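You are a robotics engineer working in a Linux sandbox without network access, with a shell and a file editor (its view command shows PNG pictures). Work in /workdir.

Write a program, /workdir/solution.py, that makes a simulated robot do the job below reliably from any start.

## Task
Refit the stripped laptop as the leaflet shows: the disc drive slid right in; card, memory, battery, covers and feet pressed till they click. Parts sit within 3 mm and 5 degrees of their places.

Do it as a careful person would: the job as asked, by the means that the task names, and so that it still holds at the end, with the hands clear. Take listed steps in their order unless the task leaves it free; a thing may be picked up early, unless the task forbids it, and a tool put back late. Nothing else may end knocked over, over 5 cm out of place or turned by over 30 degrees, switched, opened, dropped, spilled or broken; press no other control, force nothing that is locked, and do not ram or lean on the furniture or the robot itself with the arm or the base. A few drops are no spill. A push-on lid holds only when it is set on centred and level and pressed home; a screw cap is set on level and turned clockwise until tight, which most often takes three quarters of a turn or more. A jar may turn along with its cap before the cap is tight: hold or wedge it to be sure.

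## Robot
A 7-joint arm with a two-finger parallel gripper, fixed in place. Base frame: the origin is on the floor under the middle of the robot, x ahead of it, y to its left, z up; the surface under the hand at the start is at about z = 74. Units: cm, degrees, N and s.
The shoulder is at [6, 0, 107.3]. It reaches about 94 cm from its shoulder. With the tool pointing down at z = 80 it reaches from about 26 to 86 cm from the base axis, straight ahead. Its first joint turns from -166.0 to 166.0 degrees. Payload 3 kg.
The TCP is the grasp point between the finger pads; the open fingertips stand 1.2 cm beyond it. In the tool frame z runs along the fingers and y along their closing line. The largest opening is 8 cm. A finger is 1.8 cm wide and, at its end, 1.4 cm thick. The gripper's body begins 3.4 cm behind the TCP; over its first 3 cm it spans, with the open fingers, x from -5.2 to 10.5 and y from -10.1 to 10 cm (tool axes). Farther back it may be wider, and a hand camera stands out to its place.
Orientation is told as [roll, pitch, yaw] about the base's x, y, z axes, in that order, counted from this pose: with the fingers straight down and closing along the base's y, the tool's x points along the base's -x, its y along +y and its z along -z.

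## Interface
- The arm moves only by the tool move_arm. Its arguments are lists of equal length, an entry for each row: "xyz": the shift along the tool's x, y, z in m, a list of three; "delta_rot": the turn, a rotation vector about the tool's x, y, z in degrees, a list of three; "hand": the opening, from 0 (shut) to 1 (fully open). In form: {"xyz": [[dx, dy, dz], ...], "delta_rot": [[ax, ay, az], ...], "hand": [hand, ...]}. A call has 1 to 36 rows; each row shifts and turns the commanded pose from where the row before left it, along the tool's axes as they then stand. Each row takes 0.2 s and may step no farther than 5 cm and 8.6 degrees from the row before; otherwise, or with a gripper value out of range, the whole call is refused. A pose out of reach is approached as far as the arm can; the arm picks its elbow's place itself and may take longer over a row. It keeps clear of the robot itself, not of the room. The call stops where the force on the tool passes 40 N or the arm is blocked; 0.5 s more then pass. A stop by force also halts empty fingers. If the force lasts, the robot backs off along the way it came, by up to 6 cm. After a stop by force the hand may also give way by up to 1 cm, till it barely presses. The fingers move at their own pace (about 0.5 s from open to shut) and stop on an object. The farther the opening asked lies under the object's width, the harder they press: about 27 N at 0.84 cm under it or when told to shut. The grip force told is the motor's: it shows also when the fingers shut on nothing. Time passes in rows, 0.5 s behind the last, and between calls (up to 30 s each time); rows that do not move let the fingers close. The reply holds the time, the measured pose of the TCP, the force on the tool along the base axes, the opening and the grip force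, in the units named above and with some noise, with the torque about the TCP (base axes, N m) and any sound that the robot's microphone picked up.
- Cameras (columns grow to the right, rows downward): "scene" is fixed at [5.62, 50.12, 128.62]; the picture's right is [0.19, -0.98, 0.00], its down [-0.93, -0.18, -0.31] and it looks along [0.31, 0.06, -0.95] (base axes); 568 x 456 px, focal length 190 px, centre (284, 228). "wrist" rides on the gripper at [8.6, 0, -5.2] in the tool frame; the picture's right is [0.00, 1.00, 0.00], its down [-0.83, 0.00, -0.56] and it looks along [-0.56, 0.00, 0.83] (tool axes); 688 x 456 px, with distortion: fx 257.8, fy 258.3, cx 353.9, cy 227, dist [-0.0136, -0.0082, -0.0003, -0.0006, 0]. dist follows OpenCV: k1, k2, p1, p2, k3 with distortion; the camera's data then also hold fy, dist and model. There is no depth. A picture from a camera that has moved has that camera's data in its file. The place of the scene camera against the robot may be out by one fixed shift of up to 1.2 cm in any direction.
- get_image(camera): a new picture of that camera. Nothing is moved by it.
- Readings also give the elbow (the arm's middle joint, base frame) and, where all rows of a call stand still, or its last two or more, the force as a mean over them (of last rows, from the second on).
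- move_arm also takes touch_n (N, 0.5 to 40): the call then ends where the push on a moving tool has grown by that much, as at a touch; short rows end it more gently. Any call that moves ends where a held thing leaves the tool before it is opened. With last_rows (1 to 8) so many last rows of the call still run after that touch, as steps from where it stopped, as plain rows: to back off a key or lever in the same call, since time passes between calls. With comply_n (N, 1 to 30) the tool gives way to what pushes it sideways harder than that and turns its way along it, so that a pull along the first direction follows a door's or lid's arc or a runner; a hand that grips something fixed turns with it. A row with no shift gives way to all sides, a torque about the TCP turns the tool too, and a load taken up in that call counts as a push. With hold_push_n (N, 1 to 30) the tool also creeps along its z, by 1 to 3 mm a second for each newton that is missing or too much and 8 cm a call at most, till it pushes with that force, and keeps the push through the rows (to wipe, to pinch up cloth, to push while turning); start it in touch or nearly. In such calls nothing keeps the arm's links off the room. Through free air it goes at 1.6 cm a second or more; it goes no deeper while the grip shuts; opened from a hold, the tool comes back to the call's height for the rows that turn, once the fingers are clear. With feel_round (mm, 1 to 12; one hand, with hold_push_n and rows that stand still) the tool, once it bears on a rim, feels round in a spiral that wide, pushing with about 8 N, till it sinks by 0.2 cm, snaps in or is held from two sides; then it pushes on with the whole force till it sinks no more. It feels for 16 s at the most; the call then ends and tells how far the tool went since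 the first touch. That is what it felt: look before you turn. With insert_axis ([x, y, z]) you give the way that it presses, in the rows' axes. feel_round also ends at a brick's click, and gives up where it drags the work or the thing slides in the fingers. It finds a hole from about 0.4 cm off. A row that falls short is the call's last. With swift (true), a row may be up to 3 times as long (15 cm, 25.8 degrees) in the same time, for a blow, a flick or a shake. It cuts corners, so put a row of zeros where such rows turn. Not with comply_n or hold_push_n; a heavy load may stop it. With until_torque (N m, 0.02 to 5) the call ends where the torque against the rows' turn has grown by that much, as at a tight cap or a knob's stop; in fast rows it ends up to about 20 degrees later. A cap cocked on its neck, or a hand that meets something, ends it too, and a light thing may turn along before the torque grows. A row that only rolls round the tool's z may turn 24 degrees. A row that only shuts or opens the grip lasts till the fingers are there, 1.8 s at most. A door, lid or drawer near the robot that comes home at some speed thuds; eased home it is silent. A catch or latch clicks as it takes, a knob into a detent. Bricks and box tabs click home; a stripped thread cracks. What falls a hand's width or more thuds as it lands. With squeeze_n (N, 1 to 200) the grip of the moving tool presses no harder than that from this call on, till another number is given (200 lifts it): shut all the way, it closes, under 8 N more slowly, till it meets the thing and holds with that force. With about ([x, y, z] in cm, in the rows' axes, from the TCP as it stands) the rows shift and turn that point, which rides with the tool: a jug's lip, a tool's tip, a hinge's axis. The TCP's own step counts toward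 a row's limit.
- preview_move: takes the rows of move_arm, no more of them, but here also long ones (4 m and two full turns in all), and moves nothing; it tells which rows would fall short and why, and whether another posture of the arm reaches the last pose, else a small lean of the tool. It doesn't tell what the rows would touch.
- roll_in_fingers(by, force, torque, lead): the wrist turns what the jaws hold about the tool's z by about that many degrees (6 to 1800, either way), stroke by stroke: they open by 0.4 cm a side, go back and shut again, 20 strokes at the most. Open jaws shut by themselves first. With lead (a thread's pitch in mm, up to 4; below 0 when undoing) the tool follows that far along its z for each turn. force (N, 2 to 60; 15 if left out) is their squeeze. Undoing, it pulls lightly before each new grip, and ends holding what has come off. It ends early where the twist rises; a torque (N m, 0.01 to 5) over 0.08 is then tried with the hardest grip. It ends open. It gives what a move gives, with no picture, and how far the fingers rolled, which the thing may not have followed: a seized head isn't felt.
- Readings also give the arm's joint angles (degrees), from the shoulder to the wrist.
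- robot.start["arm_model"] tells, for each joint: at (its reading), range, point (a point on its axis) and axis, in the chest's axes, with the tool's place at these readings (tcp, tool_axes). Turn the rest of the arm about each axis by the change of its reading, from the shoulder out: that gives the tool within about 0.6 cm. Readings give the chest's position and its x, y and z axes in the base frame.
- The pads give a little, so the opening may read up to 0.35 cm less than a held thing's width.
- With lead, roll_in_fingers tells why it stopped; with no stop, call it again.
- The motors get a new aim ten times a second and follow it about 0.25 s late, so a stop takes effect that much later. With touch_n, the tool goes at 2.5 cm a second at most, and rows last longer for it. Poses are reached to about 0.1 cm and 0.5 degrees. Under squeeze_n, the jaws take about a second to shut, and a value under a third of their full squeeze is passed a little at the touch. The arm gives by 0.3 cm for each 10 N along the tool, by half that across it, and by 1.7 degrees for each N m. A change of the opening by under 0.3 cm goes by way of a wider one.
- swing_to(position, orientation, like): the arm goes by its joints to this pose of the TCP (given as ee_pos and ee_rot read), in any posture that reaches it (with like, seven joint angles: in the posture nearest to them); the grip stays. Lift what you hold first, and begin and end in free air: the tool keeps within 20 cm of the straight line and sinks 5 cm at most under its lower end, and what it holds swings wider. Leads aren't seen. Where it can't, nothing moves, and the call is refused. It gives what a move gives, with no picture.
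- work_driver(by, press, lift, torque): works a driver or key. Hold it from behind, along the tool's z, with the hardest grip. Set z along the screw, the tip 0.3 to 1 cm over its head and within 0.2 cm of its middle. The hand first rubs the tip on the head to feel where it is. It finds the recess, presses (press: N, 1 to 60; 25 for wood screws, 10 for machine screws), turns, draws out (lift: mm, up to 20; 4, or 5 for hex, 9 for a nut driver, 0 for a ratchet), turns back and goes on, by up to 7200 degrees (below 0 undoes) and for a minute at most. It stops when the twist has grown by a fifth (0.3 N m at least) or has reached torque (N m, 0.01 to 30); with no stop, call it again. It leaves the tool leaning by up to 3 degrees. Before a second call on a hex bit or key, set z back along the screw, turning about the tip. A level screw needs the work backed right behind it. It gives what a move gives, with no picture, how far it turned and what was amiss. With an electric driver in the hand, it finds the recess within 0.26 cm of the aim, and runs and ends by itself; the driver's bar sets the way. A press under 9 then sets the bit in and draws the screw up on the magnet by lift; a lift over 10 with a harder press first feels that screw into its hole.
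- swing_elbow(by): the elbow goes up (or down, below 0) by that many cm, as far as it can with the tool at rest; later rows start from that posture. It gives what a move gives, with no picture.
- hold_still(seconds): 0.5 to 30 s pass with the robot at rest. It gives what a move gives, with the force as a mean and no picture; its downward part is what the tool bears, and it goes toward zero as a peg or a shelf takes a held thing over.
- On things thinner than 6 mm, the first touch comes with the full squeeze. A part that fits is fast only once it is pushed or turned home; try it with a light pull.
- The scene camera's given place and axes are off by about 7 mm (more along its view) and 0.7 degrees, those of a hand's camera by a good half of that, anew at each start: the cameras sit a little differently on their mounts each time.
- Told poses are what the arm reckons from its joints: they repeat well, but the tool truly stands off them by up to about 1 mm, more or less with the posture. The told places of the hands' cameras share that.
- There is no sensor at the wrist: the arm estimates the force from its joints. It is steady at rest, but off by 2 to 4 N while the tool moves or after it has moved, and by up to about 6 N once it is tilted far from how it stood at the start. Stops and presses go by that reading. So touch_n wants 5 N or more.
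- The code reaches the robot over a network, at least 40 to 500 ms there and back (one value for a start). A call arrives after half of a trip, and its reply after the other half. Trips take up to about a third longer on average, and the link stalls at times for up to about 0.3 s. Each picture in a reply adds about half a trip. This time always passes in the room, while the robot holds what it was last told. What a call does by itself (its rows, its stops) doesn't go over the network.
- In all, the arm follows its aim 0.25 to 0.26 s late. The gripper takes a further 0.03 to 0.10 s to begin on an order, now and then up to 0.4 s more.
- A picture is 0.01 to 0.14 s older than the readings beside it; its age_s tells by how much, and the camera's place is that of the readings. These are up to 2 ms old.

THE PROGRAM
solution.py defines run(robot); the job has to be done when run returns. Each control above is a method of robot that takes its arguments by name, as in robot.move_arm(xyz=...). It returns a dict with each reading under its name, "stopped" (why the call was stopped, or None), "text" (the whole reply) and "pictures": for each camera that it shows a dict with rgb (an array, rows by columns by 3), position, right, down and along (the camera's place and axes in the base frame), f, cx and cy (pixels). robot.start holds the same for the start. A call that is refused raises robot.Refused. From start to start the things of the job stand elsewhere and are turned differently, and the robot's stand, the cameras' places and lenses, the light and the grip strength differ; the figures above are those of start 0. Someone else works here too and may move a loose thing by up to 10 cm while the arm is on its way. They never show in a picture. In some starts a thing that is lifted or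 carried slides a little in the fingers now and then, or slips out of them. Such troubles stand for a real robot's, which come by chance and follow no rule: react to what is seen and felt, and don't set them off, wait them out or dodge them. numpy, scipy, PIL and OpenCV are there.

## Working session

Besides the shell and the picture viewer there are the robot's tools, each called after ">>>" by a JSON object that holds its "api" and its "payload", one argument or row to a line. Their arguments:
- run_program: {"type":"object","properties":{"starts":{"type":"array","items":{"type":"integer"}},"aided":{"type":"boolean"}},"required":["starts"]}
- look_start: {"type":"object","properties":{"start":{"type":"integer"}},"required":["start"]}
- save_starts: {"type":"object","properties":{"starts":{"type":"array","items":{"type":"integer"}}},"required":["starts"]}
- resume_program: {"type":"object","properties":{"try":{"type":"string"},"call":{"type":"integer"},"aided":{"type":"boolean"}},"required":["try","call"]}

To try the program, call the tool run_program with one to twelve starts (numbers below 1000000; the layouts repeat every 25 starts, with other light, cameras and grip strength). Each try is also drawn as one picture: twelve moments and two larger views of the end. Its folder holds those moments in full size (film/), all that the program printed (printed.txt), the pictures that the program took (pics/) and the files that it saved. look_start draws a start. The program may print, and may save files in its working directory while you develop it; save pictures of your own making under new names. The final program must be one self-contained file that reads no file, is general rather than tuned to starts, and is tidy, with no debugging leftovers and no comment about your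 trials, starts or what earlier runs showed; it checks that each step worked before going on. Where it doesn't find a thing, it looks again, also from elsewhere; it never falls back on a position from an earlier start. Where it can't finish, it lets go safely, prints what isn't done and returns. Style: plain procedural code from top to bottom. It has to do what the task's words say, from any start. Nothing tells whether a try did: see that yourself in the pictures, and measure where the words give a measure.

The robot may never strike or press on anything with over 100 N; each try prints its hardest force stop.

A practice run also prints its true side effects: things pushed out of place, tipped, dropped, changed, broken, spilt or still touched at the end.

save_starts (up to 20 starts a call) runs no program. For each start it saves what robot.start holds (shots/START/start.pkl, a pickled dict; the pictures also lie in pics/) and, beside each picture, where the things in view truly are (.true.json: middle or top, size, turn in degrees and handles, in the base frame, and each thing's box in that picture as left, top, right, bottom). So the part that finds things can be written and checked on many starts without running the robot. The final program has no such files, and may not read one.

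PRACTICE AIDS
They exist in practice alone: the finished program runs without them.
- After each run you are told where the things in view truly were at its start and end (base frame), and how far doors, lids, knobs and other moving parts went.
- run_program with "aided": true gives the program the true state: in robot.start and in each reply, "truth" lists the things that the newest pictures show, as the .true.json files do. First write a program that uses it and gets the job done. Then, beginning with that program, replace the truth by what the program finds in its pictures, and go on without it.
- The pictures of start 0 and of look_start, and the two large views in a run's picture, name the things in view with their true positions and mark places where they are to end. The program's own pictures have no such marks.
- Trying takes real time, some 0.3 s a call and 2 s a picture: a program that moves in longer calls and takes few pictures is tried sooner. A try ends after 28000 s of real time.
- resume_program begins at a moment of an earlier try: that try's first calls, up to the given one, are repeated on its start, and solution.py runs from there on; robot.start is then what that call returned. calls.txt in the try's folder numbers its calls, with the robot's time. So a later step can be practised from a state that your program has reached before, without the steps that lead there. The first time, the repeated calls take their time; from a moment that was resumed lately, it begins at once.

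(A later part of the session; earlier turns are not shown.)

```bash
cd /workdir && cat src/30_motion.py src/40_find.py
```

```text
# ---------------------------------------------------------------- the arm

FLIP = np.diag([-1.0, 1.0, -1.0, 1.0])
TIP = 1.23  # from the TCP to the fingertips
CRUISE = 7.5  # the TCP's height over the bench on the empty hand's way
DOWN = np.array([0.0, 0.0, -1.0])


def hand_at(position, yaw, pitch=0.0):
    """A tool pose with the fingers down and the camera looking toward yaw; pitch turns its look farther down."""
    return pose(position, yaw) @ turn([0, pitch, 0]) @ FLIP


def backed(tool, distance):
    return tool @ pose([0, 0, -distance])


def tool_of(reading):
    T = pose(reading["ee_pos"])
    T[:3, :3] = Rotation.from_euler("xyz", reading["ee_rot"], degrees=True).as_matrix()
    return T @ FLIP


def forward(job, joints):
    """The tool's pose at these joint angles, and its Jacobian."""
    model = job["arm"]
    T, axes, points = pose(job["chest"]), [], []
    for axis, point, angle in zip(np.array(model["axis"]), model["point"], joints - np.array(model["at"])):
        axes.append(T[:3, :3] @ axis)
        points.append(apply(T, point))
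        T = T @ turn(axis * angle, point)
    tool = pose(model["tcp"])
    tool[:3, :3] = np.array(model["tool_axes"]).T
    tool = T @ tool
    return tool, np.c_[np.radians(np.cross(axes, tool[:3, 3] - points)), np.array(axes) / 3].T


def bearing(job, position):
    return np.degrees(np.arctan2(position[1] - job["shoulder"][1], position[0] - job["shoulder"][0]))


def radius(job, position):
    return length((position - job["shoulder"])[:2])


def solve(job, target, joints):
    """Joint angles near the given ones that reach the pose with the same swivel of the elbow, or None."""
    low, high = job["limits"]
    for _ in range(25):
        tool, jacobian = forward(job, joints)
        error = gap(tool, target) / [1, 1, 1, 3, 3, 3]
        if length(error) < 0.02:
            return joints
        jacobian[:, 2] = 0
        step = jacobian.T @ np.linalg.solve(jacobian @ jacobian.T + 1e-4 * np.eye(6), error)
        joints = np.clip(joints + step * min(1, 25 / np.abs(step).max()), low + 0.5, high - 0.5)
    return None


def posture(job, *targets):
    """Joint angles for the first pose from which the arm can go on through the others, and how easy that is (0 to 7).

    An easy posture has the elbow up and is well away from joint limits and singular postures.
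    """
    low, high = job["limits"]
    toward, middle = bearing(job, targets[0][:3, 3]), (low[6] + high[6]) / 2
    best, best_ease = None, 0.0
    for swivel in (0, -25, 25, -55, 55, -82, 82):
        roll = middle + wrap(toward - yaw_of(targets[0] @ FLIP) + 0.5 * swivel - middle)
        path, ease = [np.array([toward - swivel, 25, swivel, 140, -0.7 * swivel, 35, roll])], 7 - abs(swivel) / 60
        for target in targets:
            path.append(solve(job, target, path[-1]) if ease > best_ease else None)
            if path[-1] is None:
                break
            room = np.minimum(path[-1] - low, high - path[-1]) - [4, 4, 4, 0.8, 4, 4, 4]
            freedom = np.degrees(np.linalg.svd(forward(job, path[-1])[1])[1][-1])
            ease = min(ease, min(freedom, 4) + min(room.min() / 3, 3) - abs(swivel) / 60) if room.min() > 0 else 0
        else:
            if ease > best_ease:
                best, best_ease = path[1], ease
    return best, best_ease


def listen(job, reading):
    """Notes which part near the hand is heard to snap home, or to pop out again."""
    parts = [(length((seat_of(job, part) - job["tool"])[:2, 3]), part) for part in job["parts"] if part["name"] in CLICKS]
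    for word in str(reading.get("heard", "")).split():
        for distance, part in sorted(parts, key=lambda pair: pair[0]):
            if ("snap" in word or "click" in word) and not part["clicked"] and part["placed"] and distance < 12:
                part["clicked"] = True
                break
            if "pop" in word and part["clicked"]:
                part.update(clicked=False, fitted=False, pose=seat_of(job, part))
                break


def note(job, reading, aim):
    """Keeps a reply and the commanded pose; tells whether the move ran to its end."""
    whole = not reading["stopped"] and not any(key.startswith("out of reach") for key in reading)
    job["reading"], job["tool"] = reading, tool_of(reading)
    job["aim"] = aim if whole else job["tool"]
    listen(job, reading)
    return whole


def move(job, *targets, step=3.0, rest=0, opening=None, **options):
    """Takes the tool along straight lines through the targets, by step cm a row, and rests for some rows."""
    if opening is not None:
        job["opening"] = float(np.clip(opening, 0, 8))
    rows, T = [], job["aim"]
    for target in targets:
        way = gap(T, target)
        count = int(max(1, np.ceil(length(way[:3]) / step), np.ceil(length(way[3:]) / min(8, 8 * step))))
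        for _ in range(count):
            rows.append((T[:3, :3].T @ way[:3] / count / 100, T[:3, :3].T @ way[3:] / count, moved(T, way / count)))
            T = rows[-1][2]
    rows += [(np.zeros(3), np.zeros(3), T)] * rest
    for first in range(0, len(rows), 36):
        shifts, turns, aims = zip(*rows[first:first + 36])
        reading = job["robot"].move_arm(xyz=np.array(shifts).tolist(), delta_rot=np.array(turns).tolist(),
                                        hand=[job["opening"] / 8] * len(aims), **options)
        if not note(job, reading, aims[-1]):
            return False
    return True


def settle(job, target):
    """Brings the tool to the target, making up for what the arm falls short by."""
    whole = move(job, target, step=0.5, touch_n=8)
    for _ in range(3):
        error = gap(job["tool"], target)[:3]
        if not whole or length(error) > 0.5 or length(error * [1, 1, 0.7]) < 0.05:
            break
        whole = move(job, pose(0.7 * error) @ job["aim"])
    return whole


def ease_in(job, target, way, first, last=0.0, give=0.2):
    """Takes the tool along the way in short stages, from first (or where it is) to last cm before the target.

    It ends early at a click, or where the tool is held back so that the arm gives by so many cm (about 3 N a mm).
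    It tells how far is left to the target.
    """
    whole = first is None or settle(job, pose(-way * first) @ target)
    first = (target - job["aim"])[:3, 3] @ way if first is None else first
    stages = max(1, int(np.ceil((first - last) / 0.28)))
    for left in np.linspace(first, last, stages + 1)[:-1]:
        if not whole or (target - job["tool"])[:3, 3] @ way > left + give or job["reading"].get("heard"):
            break
        whole = move(job, pose(way * (first - last) / stages) @ job["aim"], step=0.15)
    return (target - job["tool"])[:3, 3] @ way


def swing(job, target, joints):
    angles = Rotation.from_matrix((target @ FLIP)[:3, :3]).as_euler("xyz", degrees=True)
    try:
        reading = job["robot"].swing_to(position=target[:3, 3].tolist(), orientation=angles.tolist(), like=joints.tolist())
    except job["robot"].Refused:
        return False
    return note(job, reading, target)


def hops(job, first, last, depth=0):
    """Postures that lead from the first to the last so that the tool keeps near the straight line between them."""
    A, B = forward(job, first)[0], forward(job, last)[0]
    leans = [gap(np.eye(4), pose(yaw=-yaw_of(T @ FLIP)) @ T @ FLIP)[3:] for T in (A, B)]
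    nearest = min(36, radius(job, A[:3, 3]), radius(job, B[:3, 3]))
    strays = False
    for share in (0.25, 0.75, 0.5):
        joints = first + share * (last - first)
        tool, position = forward(job, joints)[0], A[:3, 3] + share * (B - A)[:3, 3]
        position += pose(yaw=bearing(job, position))[:3, 0] * max(0, nearest - radius(job, position))
        wanted = pose(position, yaw_of(tool @ FLIP)) @ turn(leans[0] + share * (leans[1] - leans[0])) @ FLIP
        error = gap(wanted, tool)
        strays |= length(error[:3]) > 2.5 or error[2] < -0.4 or length(error[3:]) > 5
    middle = solve(job, wanted, joints) if strays and depth < 4 else None
    if middle is None:
        return None if strays else [last]
    halves = hops(job, first, middle, depth + 1), hops(job, middle, last, depth + 1)
    return None if None in halves else halves[0] + halves[1]


def outward(job, tool, distance):
    """The pose shifted away from the shoulder till the wrist is at least this far from it."""
    wrist = backed(tool, 21)[:3, 3]
    return pose(pose(yaw=bearing(job, wrist))[:3, 0] * max(0.0, distance - radius(job, wrist))) @ tool


def way_down(job, target, height):
    """Poses that lead down toward the target from cruising height; they keep the wrist well out from the shoulder."""
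    over = raised(target, max(0.0, job["laptop"][2, 3] + height - target[2, 3]))
    if radius(job, backed(over, 21)[:3, 3]) > 33:
        return [over]
    return [outward(job, over, 35), raised(over, -min(over[2, 3] - target[2, 3], 1.4 if job["hold"] is None else 0.0))]


def cruise(job, tool):
    """The TCP's height at which the hand, turned like this, takes what it holds safely over everything."""
    if job["hold"] is None:
        return CRUISE
    corners = corners_of(job["held"]["name"], tool @ job["hold"]) - tool[:3, 3]
    top = max([3.2] + [corners_of(part["name"], part["seat"])[:, 2].max() for part in job["parts"] if part["fitted"]])
    return top + 1.3 + max(TIP + 0.3, np.max(0.09 * np.linalg.norm(corners[:, :2], axis=1) - corners[:, 2]))


def swings(job, start, ends):
    """The postures by which the arm swings from where it is, round the leaflet, to the first of the ends; or None."""
    stops, path = [ends], [np.array(job["reading"]["joint angles"])]
    if job["leaflet"] is not None:
        behind = pose(yaw=yaw_of(job["leaflet"]))[:3, 1]
        for T in (ends[0], start):
            depth = (T - job["leaflet"])[:3, 3] @ behind + 12
            if depth > 0:
                stops.insert(0, [pose(-behind * (depth + 1)) @ T])
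    for stop in stops:
        joints = posture(job, *stop)[0]
        leg = None if joints is None else hops(job, path[-1], joints)
        if leg is None:
            return None
        path += leg
    return path[1:]


def travel(job, target, *later):
    """Takes the tool over everything on the bench to the target or over it, in a posture that suits the later poses."""
    down = way_down(job, target, cruise(job, target))
    if posture(job, *down, target, *later)[0] is None:
        return False
    up = way_down(job, job["aim"], cruise(job, job["aim"]))[::-1]
    if length(gap(job["aim"], up[-1])) > 0.2 and not move(job, *up, step=1.5):
        return False
    path = swings(job, job["aim"], [*down, target, *later])
    if path is None and move(job, outward(job, job["aim"], 43), step=2):
        down.insert(0, outward(job, down[0], 43))
        path = swings(job, job["aim"], [*down, target, *later])
    if path is None or not all(swing(job, forward(job, joints)[0], joints) for joints in path[:-1]):
        return False
    return swing(job, down[0], path[-1]) and move(job, *down[1:], step=1.5)


def width(job):
    return job["reading"]["gripper_width"]


def force(job):
    return np.array(job["reading"].get("mean force", job["reading"]["contact_force"]))


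def look(job):
    """A new view from the hand's camera, placed by the calibrated mount."""
    reading = job["robot"].get_image(camera="wrist")
    listen(job, reading)
    view = make_view(reading["pictures"]["wrist"])
    view["tool"] = view["camera"] @ inverse(job["told mount"])
    view["tool"][:3, 3] = job["tool"][:3, 3]
    view["camera"] = view["tool"] @ job["mount"]
    view["blockers"] = [(shape(finger_pieces(width(job)), 0.1), view["tool"])]
    job["tool"] = view["tool"]
    return classify(view, white_of([view]) if job["white"] is None else job["white"])


def calibrate(job, views, laptop):
    """Fits the camera's mount and the laptop's pose together, to the edges of the laptop and of the open fingers."""
    prior = np.diag(1 / np.square([2, 2, 1, 0.05, 0.05, 5, 0.5, 0.5, 0.5, 0.6, 0.6, 0.6]))
    for reach in (5, 4, 4, 3, 3, 2, 2, 1.5, 1.5):
        normal = prior.copy()
        pull = prior @ np.r_[gap(laptop, pose(laptop[:3, 3], yaw_of(laptop))), gap(job["mount"], job["told mount"])]
        for view in views:
            fingers = dict(view["blockers"][0][0], solids=[])
            for thing, T, seen_by, share in ((SHAPES["laptop"], laptop, view, 1), (fingers, view["tool"], dict(view, blockers=[]), 0)):
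                points, slopes, offsets, clarity, _ = match_edges(seen_by, thing, T, [], reach)
                axes, eye = view["tool"][:3, :3], view["camera"][:3, 3]
                rows = np.c_[share * slopes, share * np.radians(np.cross(points - T[:3, 3], slopes)),
                             -slopes @ axes, -np.radians(np.cross(points - eye, slopes)) @ axes]
                weighted = rows.T * trust(offsets, clarity, reach) * (0.1 if share else 1)
                normal, pull = normal + weighted @ rows, pull + weighted @ offsets
        step = np.linalg.solve(normal, pull)
        laptop, job["mount"] = moved(laptop, step[:6]), moved(job["mount"], step[6:])
        for view in views:
            view["camera"] = view["tool"] @ job["mount"]
    return laptop


def mount_from_fingers(job, views):
    """A first estimate of the camera's mount: the shift that lays the open fingers' dark pads on those in the views."""
    view = dict(views[0], camera=job["told mount"])
    grey = np.log(np.mean([v["image"].mean(2) for v in views], axis=0) + 10)
    pads = views[0]["blockers"][0][0]
    outward = np.array([(0, 0, 1), (0, -1, 0), (-1.5, 0, 0), (0, 0, 1), (0, 1, 0), (-1.5, 0, 0)])[pads["lines"]]
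    best = np.zeros(3)
    for spread, apart in ((1.0, 0.14), (0.25, 0.06)):
        shifts = best + np.mgrid[-1:1:21j, -1:1:21j, -1:1:21j].reshape(3, -1).T * spread
        outer, inner = (sample(grey, project(view, pads["points"] + s * outward - shifts[:, None])) for s in (apart, -apart))
        best = shifts[np.argmax((outer - inner).mean(1))]
    job["mount"] = pose(best) @ job["told mount"]
    for view in views:
        view["camera"] = view["tool"] @ job["mount"]


def begin(robot):
    start = robot.start
    tool, chest = tool_of(start), np.array(start["chest position"])
    told = inverse(tool) @ camera_of(start["pictures"]["wrist"])
    return {"robot": robot, "reading": start, "tool": tool, "aim": tool, "opening": 8.0, "chest": chest,
            "arm": start["arm_model"], "held": None, "hold": None,
            "shoulder": chest + start["arm_model"]["point"][0], "told mount": told, "mount": told,
            "limits": np.array(start["arm_model"]["range"]).T, "white": None, "laptop": pose([0, 0, BENCH]), "leaflet": None,
            "parts": [{"name": name, "seat": pose(seat), "pose": None, "placed": False, "clicked": False, "fitted": False,
                       "tried": [], "not at": []} for name, seat in STEPS]}


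# ---------------------------------------------------------------- what lies where

def place_of(job, part):
    return job["laptop"] @ part["seat"] if part["fitted"] else part["pose"]


def parts_besides(job, part):
    return [(SHAPES[other["name"]], place_of(job, other)) for other in job["parts"]
            if other is not part and place_of(job, other) is not None]


def things_besides(job, part):
    return [(SHAPES["laptop"], job["laptop"])] + parts_besides(job, part)


def middle_of(name, T):
    solids = SHAPES[name]["solids"]
    return apply(T, (solids[:, 0].min(0) + solids[:, 1].max(0)) / 2)


def corners_of(name, T):
    return apply(T, np.concatenate([np.array(np.meshgrid(*ends.T)).reshape(3, -1).T for ends in SHAPES[name]["solids"]]))


def ground_under(job, part, point):
    """How high over the bench the things besides the part stand at this point."""
    heights = [0.15]
    for thing, T in things_besides(job, part):
        local = apply(inverse(T), point)
        for low, high in thing["solids"]:
            if np.all(local[:2] > low[:2] - 0.1) and np.all(local[:2] < high[:2] + 0.1):
                heights.append(apply(T, [*local[:2], high[2]])[2] - job["laptop"][2, 3])
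    return max(heights)


def hand_points(narrow, wide):
    """Points on the hand, each with the room it needs, while the fingers go between two openings."""
    fingers = np.r_[grid(np.linspace(-0.9, 0.9, 9), np.linspace(narrow / 2 + 0.03, wide / 2 + 1.47, 12), TIP, 0.0),
                    grid((-0.9, 0, 0.9), np.linspace(narrow / 2 + 0.03, wide / 2 + 1.55, 4), (0.3, -0.7), 0.0),
                    grid((-1, 0, 1), wide / 2 + 2.8, -2.4, 0.3)]
    wrist = [(7 * np.cos(a), 7 * np.sin(a), z, 1.5) for a in np.arange(12) * np.pi / 6 for z in (-15, -20, -25, -30)]
    return np.r_[fingers, fingers * [1, -1, 1, 1], grid(np.linspace(-4, 3.2, 7), np.linspace(-10, 10, 17), (-3.6, -8, -12), 0.6),
                 grid(np.linspace(7.5, 10.5, 4), np.linspace(-2.2, 2.2, 5), (-4, -8), 0.6), wrist]


def hand_clear(job, tool, narrow, wide, things):
    """Whether the hand at this pose keeps off the bench, the leaflet and the things, and out from under them."""
    points = hand_points(narrow, wide)
    points, room = apply(tool, points[:, :3]), points[:, 3]
    if np.any(points[:, 2] - 1.5 * room < job["laptop"][2, 3] - 0.1):
        return False
    if job["leaflet"] is not None:
        x, y, z = apply(inverse(job["leaflet"]), points).T
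        if np.any((np.abs(x) < 21.4 + room) & (y < 30 + room) & (z < 0.4 + room)):
            return False
    for thing, T in things:
        local = apply(inverse(T), points)[:, None]
        low, high = thing["solids"][:, 0] - [0, 0, 2], thing["solids"][:, 1]
        if np.any(np.minimum(local - low, high - local).min(2) > -room[:, None]):
            return False
    return True


def look_at(job, point, side=0.0, height=CRUISE, pitch=0.0):
    """A view of the point from as nearly over it as the hand can go, turned by side from the arm's direction."""
    toward, attempts = bearing(job, point), 0
    for ahead, left, extra in sorted(grid(np.arange(-18, 16, 3), np.arange(-9, 10, 3), (0, -30, 30)),
                                     key=lambda place: length(place / [1, 1, 5])):
        position = apply(pose([point[0], point[1], job["laptop"][2, 3] + height], toward), [ahead, left, 0])
        tool = hand_at(position, toward + side + extra, pitch)
        x, y, z = apply(inverse(tool @ job["mount"]), point)
        if (33.5 < radius(job, backed(tool, 21)[:3, 3]) < 76 and abs(x) < 0.7 * z and -0.55 * z < y < 0.6 * z
                and hand_clear(job, raised(tool, -1), 8, 8, [])):
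            attempts += 1
            if travel(job, tool) or attempts == 3:
                break
    move(job, rest=1, opening=8)
    return look(job)


def find_laptop(job):
    """Finds the laptop in the room's picture or by looking round, and calibrates the hand's camera on it."""
    laptop, level, bounds = SHAPES["laptop"], pose([0, 0, BENCH + 3.2]), (-60, 105, -100, 100)
    scene = make_view(job["robot"].start["pictures"]["scene"])
    plan = chart([classify(scene, white_of([scene]))], level, bounds, 0.7)
    plan["layers"][np.linalg.norm(plan["points"][..., :2], axis=2) < 24] = 0
    bearings = [bearing(job, T[:3, 3]) for _, T in candidates(laptop, plan, 6) if 25 < radius(job, T[:3, 3]) < 75]
    for toward in bearings[:2] + [bearing(job, job["tool"][:3, 3]) + turned for turned in (0, 45, -45, 90, -90)]:
        if not travel(job, hand_at(apply(pose([*job["shoulder"][:2], BENCH + 18], toward), [40, 0, 0]), toward, 12)):
            continue
        views = [look(job)]
        rough = candidates(laptop, chart(views, level, bounds, 0.7), 1)[0][1]
        rough = colour_fit(laptop, rough, views, [0.7, 0.7, 0.1, 0.1, 0.1, 3])
        found, support, colours = best_fit(laptop, [rough], views, [0.8, 0.8, 0.8, 0.5, 0.5, 2])
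        if support > 0.4 and colours > 0.55:
            break
    else:
        return False
    job["laptop"] = pose([*found[:2, 3], BENCH], yaw_of(found))
    for point, side in (([7, -3, 0], -80), ([5, -2, 0], 0), ([1, -3, 0], 80)):
        views.append(look_at(job, apply(job["laptop"], point), side, 9))
    mount_from_fingers(job, views)
    job["laptop"] = best_fit(laptop, [job["laptop"]], views, [1.2, 1.2, 0.5, 0.05, 0.05, 2])[0]
    views[0] = look_at(job, job["laptop"][:3, 3], 0, 15, 20)
    job["laptop"] = calibrate(job, views, job["laptop"])
    job["views"] = views
    return True


def track_laptop(job, views, blockers):
    """Brings the laptop's pose up to date, for it lies loose on the bench; tells whether the views show it."""
    laptop = dict(SHAPES["laptop"])
    for part in job["parts"]:
        if part["fitted"] and part["name"] == "vented cover":
            laptop["points"] = np.r_[laptop["points"], apply(part["seat"], SHAPES[part["name"]]["points"])]
            laptop["tangents"] = np.r_[laptop["tangents"], SHAPES[part["name"]]["tangents"]]
    found, support = fit(laptop, job["laptop"], views, [0.3, 0.3, 0.03, 0.01, 0.01, 1], blockers)
    if support < 0.45:
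        guesses = [job["laptop"] @ pose(yaw=yaw) for yaw in np.arange(-6, 6.1, 1.5)]
        found, support, _ = best_fit(laptop, guesses, views, [1.5, 1.5, 0.03, 0.01, 0.01, 2], blockers)
    if support > 0.35:
        job["laptop"] = pose(found[:3, 3], yaw_of(found))
    return support > 0.35


def find_leaflet(job, views):
    leaflet, lean = SHAPES["leaflet"], turn([63, 0, 0])
    poses = np.array([job["laptop"] @ pose([x, y, 0], yaw) @ lean
                      for x, y, yaw in grid(np.arange(-24, 25, 1.5), np.arange(14, 42), (-5, 0, 5))])
    rough = colour_fit(leaflet, poses[np.argmax(likeness(leaflet, poses, views))], views, [1, 1, 0.01, 0.1, 0.1, 4])
    guesses = [moved(rough, [0, 0, 0, 0, 0, yaw]) for yaw in np.arange(-5, 5.1, 0.7)]
    found, _, colours = best_fit(leaflet, guesses, views, [1.2, 1.2, 0.01, 0.03, 0.03, 3])
    if colours > 0.62:
        job["leaflet"] = found
    return colours > 0.62


def pin_down(job, part, T, views):
    """The part's exact pose near T, and how sure that is: about 0.7 for a good match, under 0.45 for none."""
    name, middle = part["name"], middle_of(part["name"], T)
    beneath = ground_under(job, part, middle)
    thing = in_clutter(SHAPES[name]) if beneath > 0.5 else SHAPES[name]
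    ground, blockers = job["laptop"][2, 3] + beneath, things_besides(job, part)
    views = sorted(views, key=lambda view: -in_sight(view, apply(T, thing["points"]), []).mean()
                   / length(view["camera"][:3, 3] - middle))[:3]
    if name == "foot":
        lies = (np.eye(4), pose([0, 0.8, 0.7]) @ turn([90, 0, 0]), pose([-0.8, 0, 1.2]) @ turn([0, 90, 0]))
        guesses = [T] + [pose([*middle[:2], ground], yaw) @ lie for yaw in range(0, 180, 12) for lie in lies]
        slack = [1.0, 1.0, 0.2, 0.5, 0.5, 8]
    else:
        tilt = 15 if name in ("processor", "card", "memory") else 8 if beneath > 0.5 else 4
        turns = (0,) if name in TURNS else (0, 90, 180, 270) if name in ("processor", "card") else (0, 180)
        spread = np.array([0.5, 0.5, 0.6, tilt, tilt, 10])
        guesses = [T] + [colour_fit(thing, turn(T[:3, 2] * yaw, middle) @ T, views, spread) for yaw in turns]
        best = guesses[np.argmax(likeness(thing, np.array(guesses), views))]
        for x, y in ((0, 0), (2, 0), (-2, 0), (0, 2), (0, -2)):
            guesses.append(colour_fit(thing, pose(best[:3, 3], yaw_of(best)) @ turn([x * tilt, y * tilt, 0]), views, spread / 2))
        slack = [0.4, 0.4, 0.4, tilt / 2, tilt / 2, 5]
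    found, support, colours = best_fit(thing, guesses, views, slack, blockers)
    if abs(found[2, 3] - job["laptop"][2, 3] - 2.2) > 2.6:
        return found, 0.0
    return found, support ** 0.65 * colours ** 0.35


def find_part(job, part, views, cluttered=False):
    """Seeks the part in the views: on the free bench, leaving out what other things account for, or else on top of them."""
    name, thing = part["name"], in_clutter(SHAPES[part["name"]]) if cluttered else SHAPES[part["name"]]
    twins = [(other, T) for other, T in parts_besides(job, part) if other is SHAPES[name]]
    known = [] if job["leaflet"] is None else [(SHAPES["leaflet"], job["leaflet"])]
    unexplained = without(views, known if cluttered else known + things_besides(job, part))
    roughs = []
    for height in (1.8, 3.0) if cluttered else (0.2 if name in ("foot", "battery") else 1.2,):
        plan = chart(unexplained, raised(job["laptop"], height + thing["spots"][0][0][0, 2]), (-66, 56, -24, 42), 0.3)
        roughs += candidates(thing, plan, 16 if name == "foot" else 5)
    best = 0.45
    for score, rough in sorted(roughs, key=lambda rough: -rough[0]):
        if score > 0.25 and best < 0.68:
            found, sure = pin_down(job, part, rough, views)
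            ruled_out = part["not at"] + 9 * [middle_of(name, T) for _, T in twins]
            sure -= 0.15 * sum(length(middle_of(name, found) - point) < 1.0 for point in ruled_out)
            if sure > best:
                part["pose"], best = found, sure
    return best


def survey(job, side=0.0):
    """Looks the bench over, on both sides of the laptop, for the leaflet and the loose parts."""
    views = job["views"] + [look_at(job, apply(job["laptop"], [0, 6, 0]), side, 14)]
    job["white"] = white_of(views) if job["white"] is None else job["white"]
    views = [classify(view, job["white"]) for view in views]
    if not find_leaflet(job, views):
        views += [look_at(job, apply(job["laptop"], [x, 4, 0]), -x, 16, -8) for x in (-12, 12)]
        find_leaflet(job, views)
    for x, y, pitch in ((-28, 6, 10), (-44, -8, 15), (0, -14, 25), (33, -8, 20), (33, 9, 8)):
        views.append(look_at(job, apply(job["laptop"], [x, y, 0]), side, 14, pitch))
    find_leaflet(job, views)
    for part in sorted(job["parts"], key=lambda part: ("drive", "vented cover", part["name"]).index(part["name"])):
        if place_of(job, part) is None:
            find_part(job, part, views)
    job["views"] = []
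    return views


def search(job, part, near):
    """Looks for a part that isn't where it was: first round that point, then over the whole bench from two sides."""
    part["pose"] = None
    for side in (None, -25, 25):
        views = survey(job, side) if side else [look_at(job, near, turned, 13, 20) for turned in (-35, 35)]
        for cluttered in (False, True):
            if part["pose"] is None:
                find_part(job, part, views, cluttered)
        if part["pose"] is not None:
            return True
    return False


def locate(job, part):
    """Measures a loose part's pose in two close views, searching for it if need be; tells whether it was found."""
    for _ in range(3):
        if part["pose"] is None and not search(job, part, job["tool"][:3, 3]):
            return False
        middle = middle_of(part["name"], part["pose"])
        height = max(CRUISE, min(12, np.ptp(SHAPES[part["name"]]["points"][:, 0])))
        views = [look_at(job, middle, side, height, 2 * (height - CRUISE)) for side in (-40, 40)]
        part["pose"], sure = pin_down(job, part, part["pose"], views)
        if sure > 0.55:
            return True
        part["pose"] = None
        part["not at"].append(middle)
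    return False
```

```bash
cd /workdir && cat src/50_pick.py src/60_place.py src/70_drive.py src/90_run.py
```

```text
# ---------------------------------------------------------------- picking up

def ease_of(job, tool):
    """How easily the arm brings the tool down to this pose: from 0, not at all, to 7."""
    return posture(job, *way_down(job, backed(tool, 2.2), CRUISE), tool)[1]


def seat_of(job, part):
    return job["laptop"] @ part["seat"]


def squared(job, part, T):
    """Of the poses in which the part looks as it does at T, the one turned least from its seat."""
    off = wrap(yaw_of(T) - yaw_of(job["laptop"]))
    return T @ pose(yaw=wrap(off, TURNS.get(part["name"], 360)) - off)


def entry_height(part):
    """A height over the seat at which the part is clear of the seat's walls."""
    return 2.1 if part["name"] == "battery" else 1.0 if part["name"] == "disk" else 0.8


def room_to_open(job, part, tool, breadth, margin):
    """Whether fingers that hold the part at this pose can open by the margin, with room to spare from other parts."""
    return (hand_clear(job, raised(tool, -0.02), breadth, breadth + margin, [(SHAPES["laptop"], job["laptop"])])
            and hand_clear(job, raised(tool, -0.08), breadth - 0.3, breadth + margin + 0.6, parts_besides(job, part)))


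def release_height(job, part, grasp, breadth):
    """How far over its seat the fingers have room to let go of the part; None if they can't bring it near enough."""
    for lift in np.arange(0, 1.3, 0.04):
        if room_to_open(job, part, raised(seat_of(job, part) @ grasp, lift), breadth, 0.3):
            return lift
    return None


def grasps(part, at_seat):
    """Ways to grip the part, best first: a cost, a label, the tool's pose in the part's frame, and the width.

    A part is carried in a full grip; one that lies at its seat is better taken by the fingertips, to set it deeper.
    """
    ways = []
    for rank, (x, y, tip, yaw, breadth) in enumerate(GRIPS[part["name"]]):
        for flip, short in grid((0, 180), (0, 0.25, 0.5)):
            slope = np.degrees(np.arcsin((part["pose"] @ pose(yaw=yaw + flip))[2, 1]))
            failures = sum(1 + (short == other) for same, other in part["tried"] if same == rank)
            for roll in {0.0, -slope / 2, -slope} if 3 < abs(slope) < 42 else {0.0}:
                for pitch in (0, 10, -10, 20, -20, 30, -30, 47, -47):
                    height = tip + short + 0.9 * abs(np.sin(np.radians(pitch))) - breadth / 2 * abs(np.sin(np.radians(roll)))
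                    grasp = pose([x, y, 0], yaw + flip) @ turn([roll, 0, 0]) @ backed(hand_at([0, 0, height], 0, pitch), TIP)
                    cost = rank + abs(pitch) / 8 + abs(roll) / 4 + short * (1 if at_seat else 10) + 2 * failures
                    ways.append((cost, (rank, short), grasp, breadth))
    return sorted(ways, key=lambda way: way[0])


def choose_grasp(job, part):
    """The best grip that is in reach and clear of other things, if possible one that also serves at the seat."""
    things = things_besides(job, part)
    floor = min(corners_of(part["name"], part["pose"])[:, 2].min(), job["laptop"][2, 3] + 0.45)
    best, best_cost = None, np.inf
    for cost, label, grasp, breadth in grasps(part, length(gap(part["pose"], seat_of(job, part))[:2]) < 2):
        tool, seated = part["pose"] @ grasp, seat_of(job, part) @ grasp
        for margin in (1.8, 1.0, 0.6, 0.3):
            opening = min(8, breadth + margin)
            lowest = apply(tool, grid((-0.9, 0.9), (-opening / 2 - 1.35, opening / 2 + 1.35), TIP))[:, 2].min()
            if cost < best_cost and lowest > floor - 0.06 and hand_clear(job, tool, breadth, opening + 0.2 * margin, things):
                here, there, lift = ease_of(job, tool), ease_of(job, seated), release_height(job, part, grasp, breadth)
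                twist = max(abs(wrap(yaw_of(T @ FLIP) - bearing(job, T[:3, 3]))) for T in (tool, seated))
                total = cost + 1 / margin + twist / 400 + (7 - here) / 6
                total += 14 if lift is None or not there else 4 * lift / entry_height(part) + (7 - there) / 6
                if total < best_cost and here:
                    best, best_cost = (label, grasp, breadth, opening), total
                break
    return best


def refit(job, part, T, views, slack):
    return fit(SHAPES[part["name"]], T, views, slack, things_besides(job, part))


def grip(job, part, label, grasp, breadth, opening):
    """Goes down to the part, checking that it is still there, and shuts the fingers; tells whether they hold it."""
    hover = backed(part["pose"] @ grasp, 2.4)
    part["tried"].append(label)
    if not travel(job, hover, part["pose"] @ grasp) or not move(job, hover, step=1.0, opening=opening, rest=1):
        return False
    found, support = refit(job, part, part["pose"], [look(job)], [0.1, 0.1, 0.01, 0.1, 0.1, 0.7])
    if support < 0.35:
        part["tried"].pop()
        return False
    part["pose"], target, spare = found, found @ grasp, 0.5 - label[1]
    if ease_in(job, target, target[:3, 2], 0.55 + spare / 2, give=0.15) < 0.33 + spare / 2:
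        if (job["aim"] - job["tool"])[:3, 3] @ target[:3, 2] > 0.06:
            move(job, backed(job["tool"], 0.03))
        hold = inverse(job["tool"]) @ found
        hold[1, 3] = inverse(grasp)[1, 3]
        if not move(job, rest=3, opening=0):
            move(job, backed(job["tool"], -0.1), rest=3)
        if 0.75 * breadth - 0.2 < width(job) < breadth + 0.15:
            job.update({"held": part, "hold": hold, "held width": width(job), "held support": 0.5})
            part["tried"].pop()
            return True
        move(job, rest=2, opening=opening)
    move(job, backed(job["tool"], 2.5), step=0.6)
    return False


def holding(job):
    """Whether the part is still in the fingers; if it has slipped out, its place is no longer known."""
    if job["hold"] is not None and width(job) < min(0.2, job["held width"] / 2):
        job["hold"] = job["held"]["pose"] = None
    return job["hold"] is not None


def track_held(job, part, view):
    """Brings the part's pose in the hand up to date, for it may slide there; tells whether it is still held well."""
    if not holding(job):
        return False
    thing, axes = SHAPES[part["name"]], view["tool"][:3, :3]
    found, support = fit(thing, view["tool"] @ job["hold"], [view], [0.15, 0.08, 0.04, 0.4, 2, 1], axes=axes)
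    if support < 0.8 * job["held support"]:
        guesses = [view["tool"] @ pose([x, 0, z]) @ turn([0, pitch, 0], [0, 0, 1]) @ job["hold"]
                   for x, z, pitch in grid(np.arange(-1.2, 1.3, 0.3), (-0.5, -0.25, 0, 0.25), (-24, -16, -8, 0, 8, 16, 24))]
        other, better = max((fit(thing, T, [view], [0.3, 0.1, 0.2, 3, 6, 2], axes=axes) for T in guesses), key=lambda f: f[1])
        if better > support + 0.08:
            found, support = other, better
    job["hold"], job["held support"], part["pose"] = inverse(view["tool"]) @ found, support, found
    return support > 0.25 and abs(width(job) - job["held width"]) < 0.7


def let_go(job, shift=(0, 0, 0)):
    """Eases off, opens the fingers as far as they have room and draws them off, less open if they catch on something."""
    if job["aim"][2, 3] < job["tool"][2, 3] - 0.15:
        move(job, raised(job["aim"], job["tool"][2, 3] - job["aim"][2, 3] - 0.08), step=0.3)
    held, place = width(job), pose(shift) @ job["aim"]
    margins = [margin for margin in (0.7, 1.1, 1.6) if room_to_open(job, job["held"], raised(job["tool"], 0.06), held + 0.1, margin)]
    for margin, limit in ((max(margins, default=0.4), 8), (0.2, 40)):
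        move(job, place, step=0.5, rest=2, opening=held + margin)
        if move(job, backed(place, 2.2), step=0.5, touch_n=limit):
            break
    job["hold"] = None


def pick_up(job, part):
    if not locate(job, part):
        return False
    part["pose"] = squared(job, part, part["pose"])
    choice = choose_grasp(job, part)
    if choice is None or not grip(job, part, *choice):
        return False
    move(job, raised(job["aim"], 2.0), step=0.5)
    return track_held(job, part, look(job))


def set_aside(job, part):
    """Sets the held part down on the laptop's flat left half, as upright as the hand allows, to take a better grip."""
    things, spots = things_besides(job, part), ((-9.7, -0.5), (-9.7, -7), (-9.7, 3.5))
    for lean, yaw, spot in sorted(grid((0, 8, -8, 16, -16, 24, -24), np.arange(-180, 180, 30), range(3)),
                                  key=lambda way: abs(way[0]) + abs(way[1]) / 100 + way[2]):
        if not holding(job):
            return
        T = job["laptop"] @ pose(yaw=yaw) @ turn(inverse(job["hold"])[:3, 1] * lean)
        T[:3, 3] += apply(job["laptop"], [*spots[int(spot)], 0]) - middle_of(part["name"], T)
        corners = apply(inverse(job["laptop"]), corners_of(part["name"], T))
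        tool = T @ inverse(job["hold"])
        tips = apply(inverse(job["laptop"]) @ tool, grid((-0.9, 0.9), (-width(job) / 2 - 1.8, width(job) / 2 + 1.8), TIP))
        tool = raised(tool, 3.23 - min(corners[:, 2].min(), tips[:, 2].min()))
        if np.ptp(corners[:, 0]) < 11 and hand_clear(job, tool, width(job), width(job) + 0.8, things) and travel(job, tool):
            ease_in(job, tool, DOWN, 0.55, give=0.12)
            break
    else:
        move(job, raised(job["aim"], job["laptop"][2, 3] + TIP - job["aim"][2, 3]), step=0.3, touch_n=6)
    if holding(job):
        part["pose"], part["tried"] = job["tool"] @ job["hold"], []
        let_go(job)


# ---------------------------------------------------------------- fitting

def line_up(job, part):
    """Looks at the held part and the laptop; gives the tool's pose that seats the part and the height to let go at."""
    view = look(job)
    if not track_held(job, part, view) or not track_laptop(job, [view], parts_besides(job, None)):
        return None, None
    grasp = inverse(job["hold"])
    return seat_of(job, part) @ grasp, release_height(job, part, grasp, width(job) + 0.1)


def put_in(job, part):
    """Lowers the held part into its seat, feeling round if it catches, and lets go; tells whether it got that far."""
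    grasp = inverse(job["hold"])
    if release_height(job, part, grasp, width(job) + 0.1) is None or not travel(job, seat_of(job, part) @ grasp):
        return False
    goal, lift = line_up(job, part)
    for x, y in ((0, 0), (0, 0), (0.1, 0), (-0.1, 0), (0, 0.1), (0, -0.1), (0, 0)):
        if lift is not None:
            hover = raised(goal, max(entry_height(part), lift + 0.2) + 0.1)
            move(job, hover, step=0.5, rest=1, touch_n=8 if job["aim"][2, 3] > hover[2, 3] else 40)
            goal, lift = line_up(job, part)
        if lift is None:
            return False
        part["placed"], goal = True, pose(job["laptop"][:3, :2] @ [x, y]) @ goal
        beyond = 0.28 if part["name"] in CLICKS and not lift else 0.0
        left = ease_in(job, goal, DOWN, max(entry_height(part), lift + 0.2), lift - beyond, give=0.25)
        if part["clicked"] or left < max(lift + 0.14, entry_height(part) - 0.7) or not holding(job):
            break
    if part["name"] == "battery" and 0 < lift < 0.6 and left < 0.9 and not part["clicked"]:
        ease_in(job, goal, DOWN, None, -0.25, give=0.6)
    let_go(job, 0.12 * job["laptop"][:3, 1] * (part["name"] == "battery" and part["clicked"]))
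    part["pose"] = seat_of(job, part)
    return True


def inspect(job, part):
    """How far the part is off its seat, in two close views: three shifts and three turns, or None if it isn't there."""
    views = [look_at(job, middle_of(part["name"], seat_of(job, part)), side) for side in (-50, 50)]
    track_laptop(job, views, parts_besides(job, None))
    thing, seat = in_clutter(SHAPES[part["name"]]), seat_of(job, part)
    size = np.ptp(thing["points"], axis=0)
    guesses = [seat @ pose([0, 0, z]) @ turn(np.degrees([x / size[1], y / size[0], 0])) for z, x, y in
               ((0, 0, 0), (0.3, 0, 0), (0.6, 0, 0), (0.2, 0.4, 0), (0.2, -0.4, 0), (0.2, 0, 0.4), (0.2, 0, -0.4))]
    fits = [refit(job, part, T, views, [0.2, 0.2, 0.2, 4, 4, 3]) for T in guesses + [pin_down(job, part, seat, views)[0]]]
    colours = likeness(thing, np.array([T for T, _ in fits]), views)
    found, support = fits[np.argmax([support for _, support in fits] + colours)]
    if support < 0.35:
        return None
    part["pose"] = found
    return gap(np.eye(4), inverse(seat) @ found)


def press(job, part, give):
    """Presses on the part's middle with the shut fingers; unless it clicks, they rub it toward its seat and round it."""
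    top = SHAPES[part["name"]]["solids"][:2, 1, 2].max() + 0.03
    tools = [seat_of(job, part) @ hand_at([0, 0, top + TIP], GRIPS[part["name"]][0][3] + flip) for flip in (0, 180)]
    tool = max(tools, key=lambda tool: ease_of(job, tool))
    off = gap(seat_of(job, part), part["pose"])[:3]
    if travel(job, tool) and move(job, rest=2, opening=0):
        ease_in(job, pose(off * [1, 1, 0]) @ tool, DOWN, max(0.0, off[2]) + 0.5, -give, give)
        if not part["clicked"]:
            rub = [job["laptop"][:3, :2] @ [y, -x] - off * [1, 1, 0] for x, y in (2 * circle(0, 0, 0.22))[:21:2] + [(0, 0)]]
            move(job, *[pose(shift) @ job["aim"] for shift in rub], step=0.1)
        move(job, raised(job["aim"], 2.5), step=0.5)


def secure(job, part):
    """Checks that the part sits right and has clicked if it is to, pressing it where it lies in its seat but isn't home."""
    for give in (0.45, 0.7, None) if part["name"] in CLICKS else (0.15, 0.2, None):
        if part["clicked"]:
            return True
        off = inspect(job, part)
        if off is None or length(off[:2]) > 0.5 or length(off[3:5]) > 18 or abs(off[5]) > 6:
            return False
        if part["name"] not in CLICKS and off[2] < 0.13 and length(off[:2]) < 0.2 and length(off[3:]) < 2.5:
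            return True
        if give:
            press(job, part, give)
    return False


def fit_part(job, part):
    """Fetches the part, sets it into its seat and secures it; starts afresh from wherever it lies if that fails."""
    if part["name"] == "battery" and not part["placed"]:
        park_battery(job, part)
    if part["placed"] and secure(job, part):
        return True
    for _ in range(TRIES):
        if pick_up(job, part) and put_in(job, part) and secure(job, part):
            return True
        if holding(job):
            set_aside(job, part)
    return False



def park_battery(job, part):
    """Lays the battery into its open bay a little behind its seat, to be taken by its top edges and pressed home."""
    seat = part["seat"]
    part["seat"] = pose([0, 0.9, 0]) @ seat
    for _ in range(TRIES):
        if pick_up(job, part) and put_in(job, part):
            break
        if holding(job):
            set_aside(job, part)
    part.update(seat=seat, placed=False)


# ---------------------------------------------------------------- the disc drive

def drag(job, part, point, path):
    """Presses the open fingertips on the drive at this point of its top and slides it through the level poses of the path."""
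    start, things = part["pose"], things_besides(job, part)
    height = job["laptop"][2, 3] + 1.5 if tilt_of(start) > 3 else start[2, 3]
    best, best_ease = None, 0.0
    for yaw in range(0, 360, 30):
        touch = hand_at([*point, 1.28 + TIP], yaw)
        tools = [pose([*T[:2, 3], height], yaw_of(T)) @ touch for T in [start] + path]
        if all(hand_clear(job, tool, 8, 8.6, things) for tool in tools):
            ease = posture(job, *way_down(job, tools[0], CRUISE), *tools)[1] / (1 + abs(touch[:2, 1] @ point))
            if ease > best_ease:
                best, best_ease = tools, ease
    if best is None or not travel(job, *best) or not move(job, rest=1, opening=8):
        return False
    ease_in(job, best[0], DOWN, 0.3, -0.6, give=0.6)
    depth = best[0][2, 3] - job["tool"][2, 3] + 0.6
    hold = inverse(best[0]) @ pose([*start[:2, 3], height], yaw_of(start))
    move(job, *[raised(tool, -depth) for tool in best], step=0.3)
    part["pose"] = job["tool"] @ hold
    move(job, raised(job["tool"], 2), step=0.5)
    return True


def line_up_drive(job, part):
    """Slides the drive to where it has room to turn, turns it, and brings it before its bay."""
    yaw, needed = yaw_of(part["pose"]), wrap(yaw_of(job["laptop"]) - yaw_of(part["pose"]))
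    clear, before = apply(job["laptop"], [-26.8, -8.6, 0]), job["laptop"] @ pose([-24.6, -3.8, 0])
    if tilt_of(part["pose"]) > 3:
        uphill = part["pose"][2, :2] / length(part["pose"][2, :2])
        return drag(job, part, 2.5 * uphill, [pose(clear, yaw)])
    if abs(needed) < 6:
        return drag(job, part, np.zeros(2), [before])
    return (drag(job, part, np.zeros(2), [pose(clear, yaw + a) for a in np.linspace(0, needed, 7)] + [before])
            or drag(job, part, np.zeros(2), [pose(clear, yaw + a) for a in np.linspace(0, needed / 2, 4)]))


def start_drive(job, part):
    """Slides one far corner of the drive into the bay and against its wall, and then the other."""
    corners = ((-17.3, -9.65, 3), (-16.3, -9.7, 3), (-16.2, -10.15, 3), (-16.0, -10.12, 0), (-14.8, -9.98, 0))
    path = [job["laptop"] @ pose([x, y, 0], yaw) @ pose([-6.67, 6.38, 0]) for x, y, yaw in corners]
    return drag(job, part, np.array([-2.5, 0.0]), path)


def push_drive(job, part):
    """Pushes on the drive's front plate with the sides of the fingers; tells whether it is home then."""
    front = apply(inverse(job["laptop"]) @ part["pose"], [-6.67, 0, 0])[0]
    for yaw in (0, 180):
        first, last = (job["laptop"] @ hand_at([x, -3.6, 1.8 + TIP], yaw) for x in (front - 1.6, -18.12))
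        if travel(job, first, last) and move(job, raised(first, 1.8), step=1.0, opening=1.2):
            if not move(job, first, step=0.3, touch_n=6):
                return False
            ease_in(job, last, job["laptop"][:3, 0], 0.4, -0.12, give=0.12)
            pushed = job["tool"]
            move(job, pose(-0.7 * job["laptop"][:3, 0]) @ pushed, step=0.4)
            part["pose"] = part["pose"] @ pose([apply(inverse(part["pose"]), pushed[:3, 3])[0] + 7.57, 0, 0])
            views = [look_at(job, apply(job["laptop"], [-18, -3.6, 2]), side, 8) for side in (-90, -20)]
            track_laptop(job, views, parts_besides(job, None))
            part["pose"], support = refit(job, part, part["pose"], views, [0.2, 0.05, 0.02, 0.1, 0.1, 0.2])
            return support > 0.3 and length(gap(seat_of(job, part), part["pose"])[:2]) < 0.22
    return False


def fit_drive(job, part):
    """Takes the drive a step nearer home each time, going by where it is seen to lie."""
    for _ in range(2 * TRIES):
        if not locate(job, part):
            return False
        if length((inverse(job["laptop"]) @ part["pose"])[:2, 3] - [-20, -3.6]) < 6:
            views = [look_at(job, apply(job["laptop"], [-17, -3.6, 2]), side, 10) for side in (-75, 0)]
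            track_laptop(job, views, parts_besides(job, None))
            part["pose"] = refit(job, part, part["pose"], views, [0.2, 0.2, 0.05, 0.3, 0.3, 1])[0]
        off = gap(np.eye(4), inverse(seat_of(job, part)) @ part["pose"])
        if off[0] < -15.5 or abs(off[1]) > 1 or length(off[3:]) > 5:
            line_up_drive(job, part)
        elif off[0] < -12:
            start_drive(job, part)
        elif push_drive(job, part):
            return True
    return False


# ---------------------------------------------------------------- the job

def run(robot):
    job = begin(robot)
    if not find_laptop(job):
        print("Not done: the laptop wasn't found.")
        return
    survey(job)
    for _ in range(2 * len(STEPS)):
        part = next((part for part in job["parts"] if not part["fitted"]), None)
        if part is None or not (fit_drive(job, part) if part["name"] == "drive" else fit_part(job, part)):
            break
        part["fitted"] = True
    look_at(job, job["laptop"][:3, 3], 0, 18, 20)
    missing = [part["name"] for part in job["parts"] if not part["fitted"]]
    print("Not fitted: " + ", ".join(missing) + "." if missing else "All parts are fitted.")
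```

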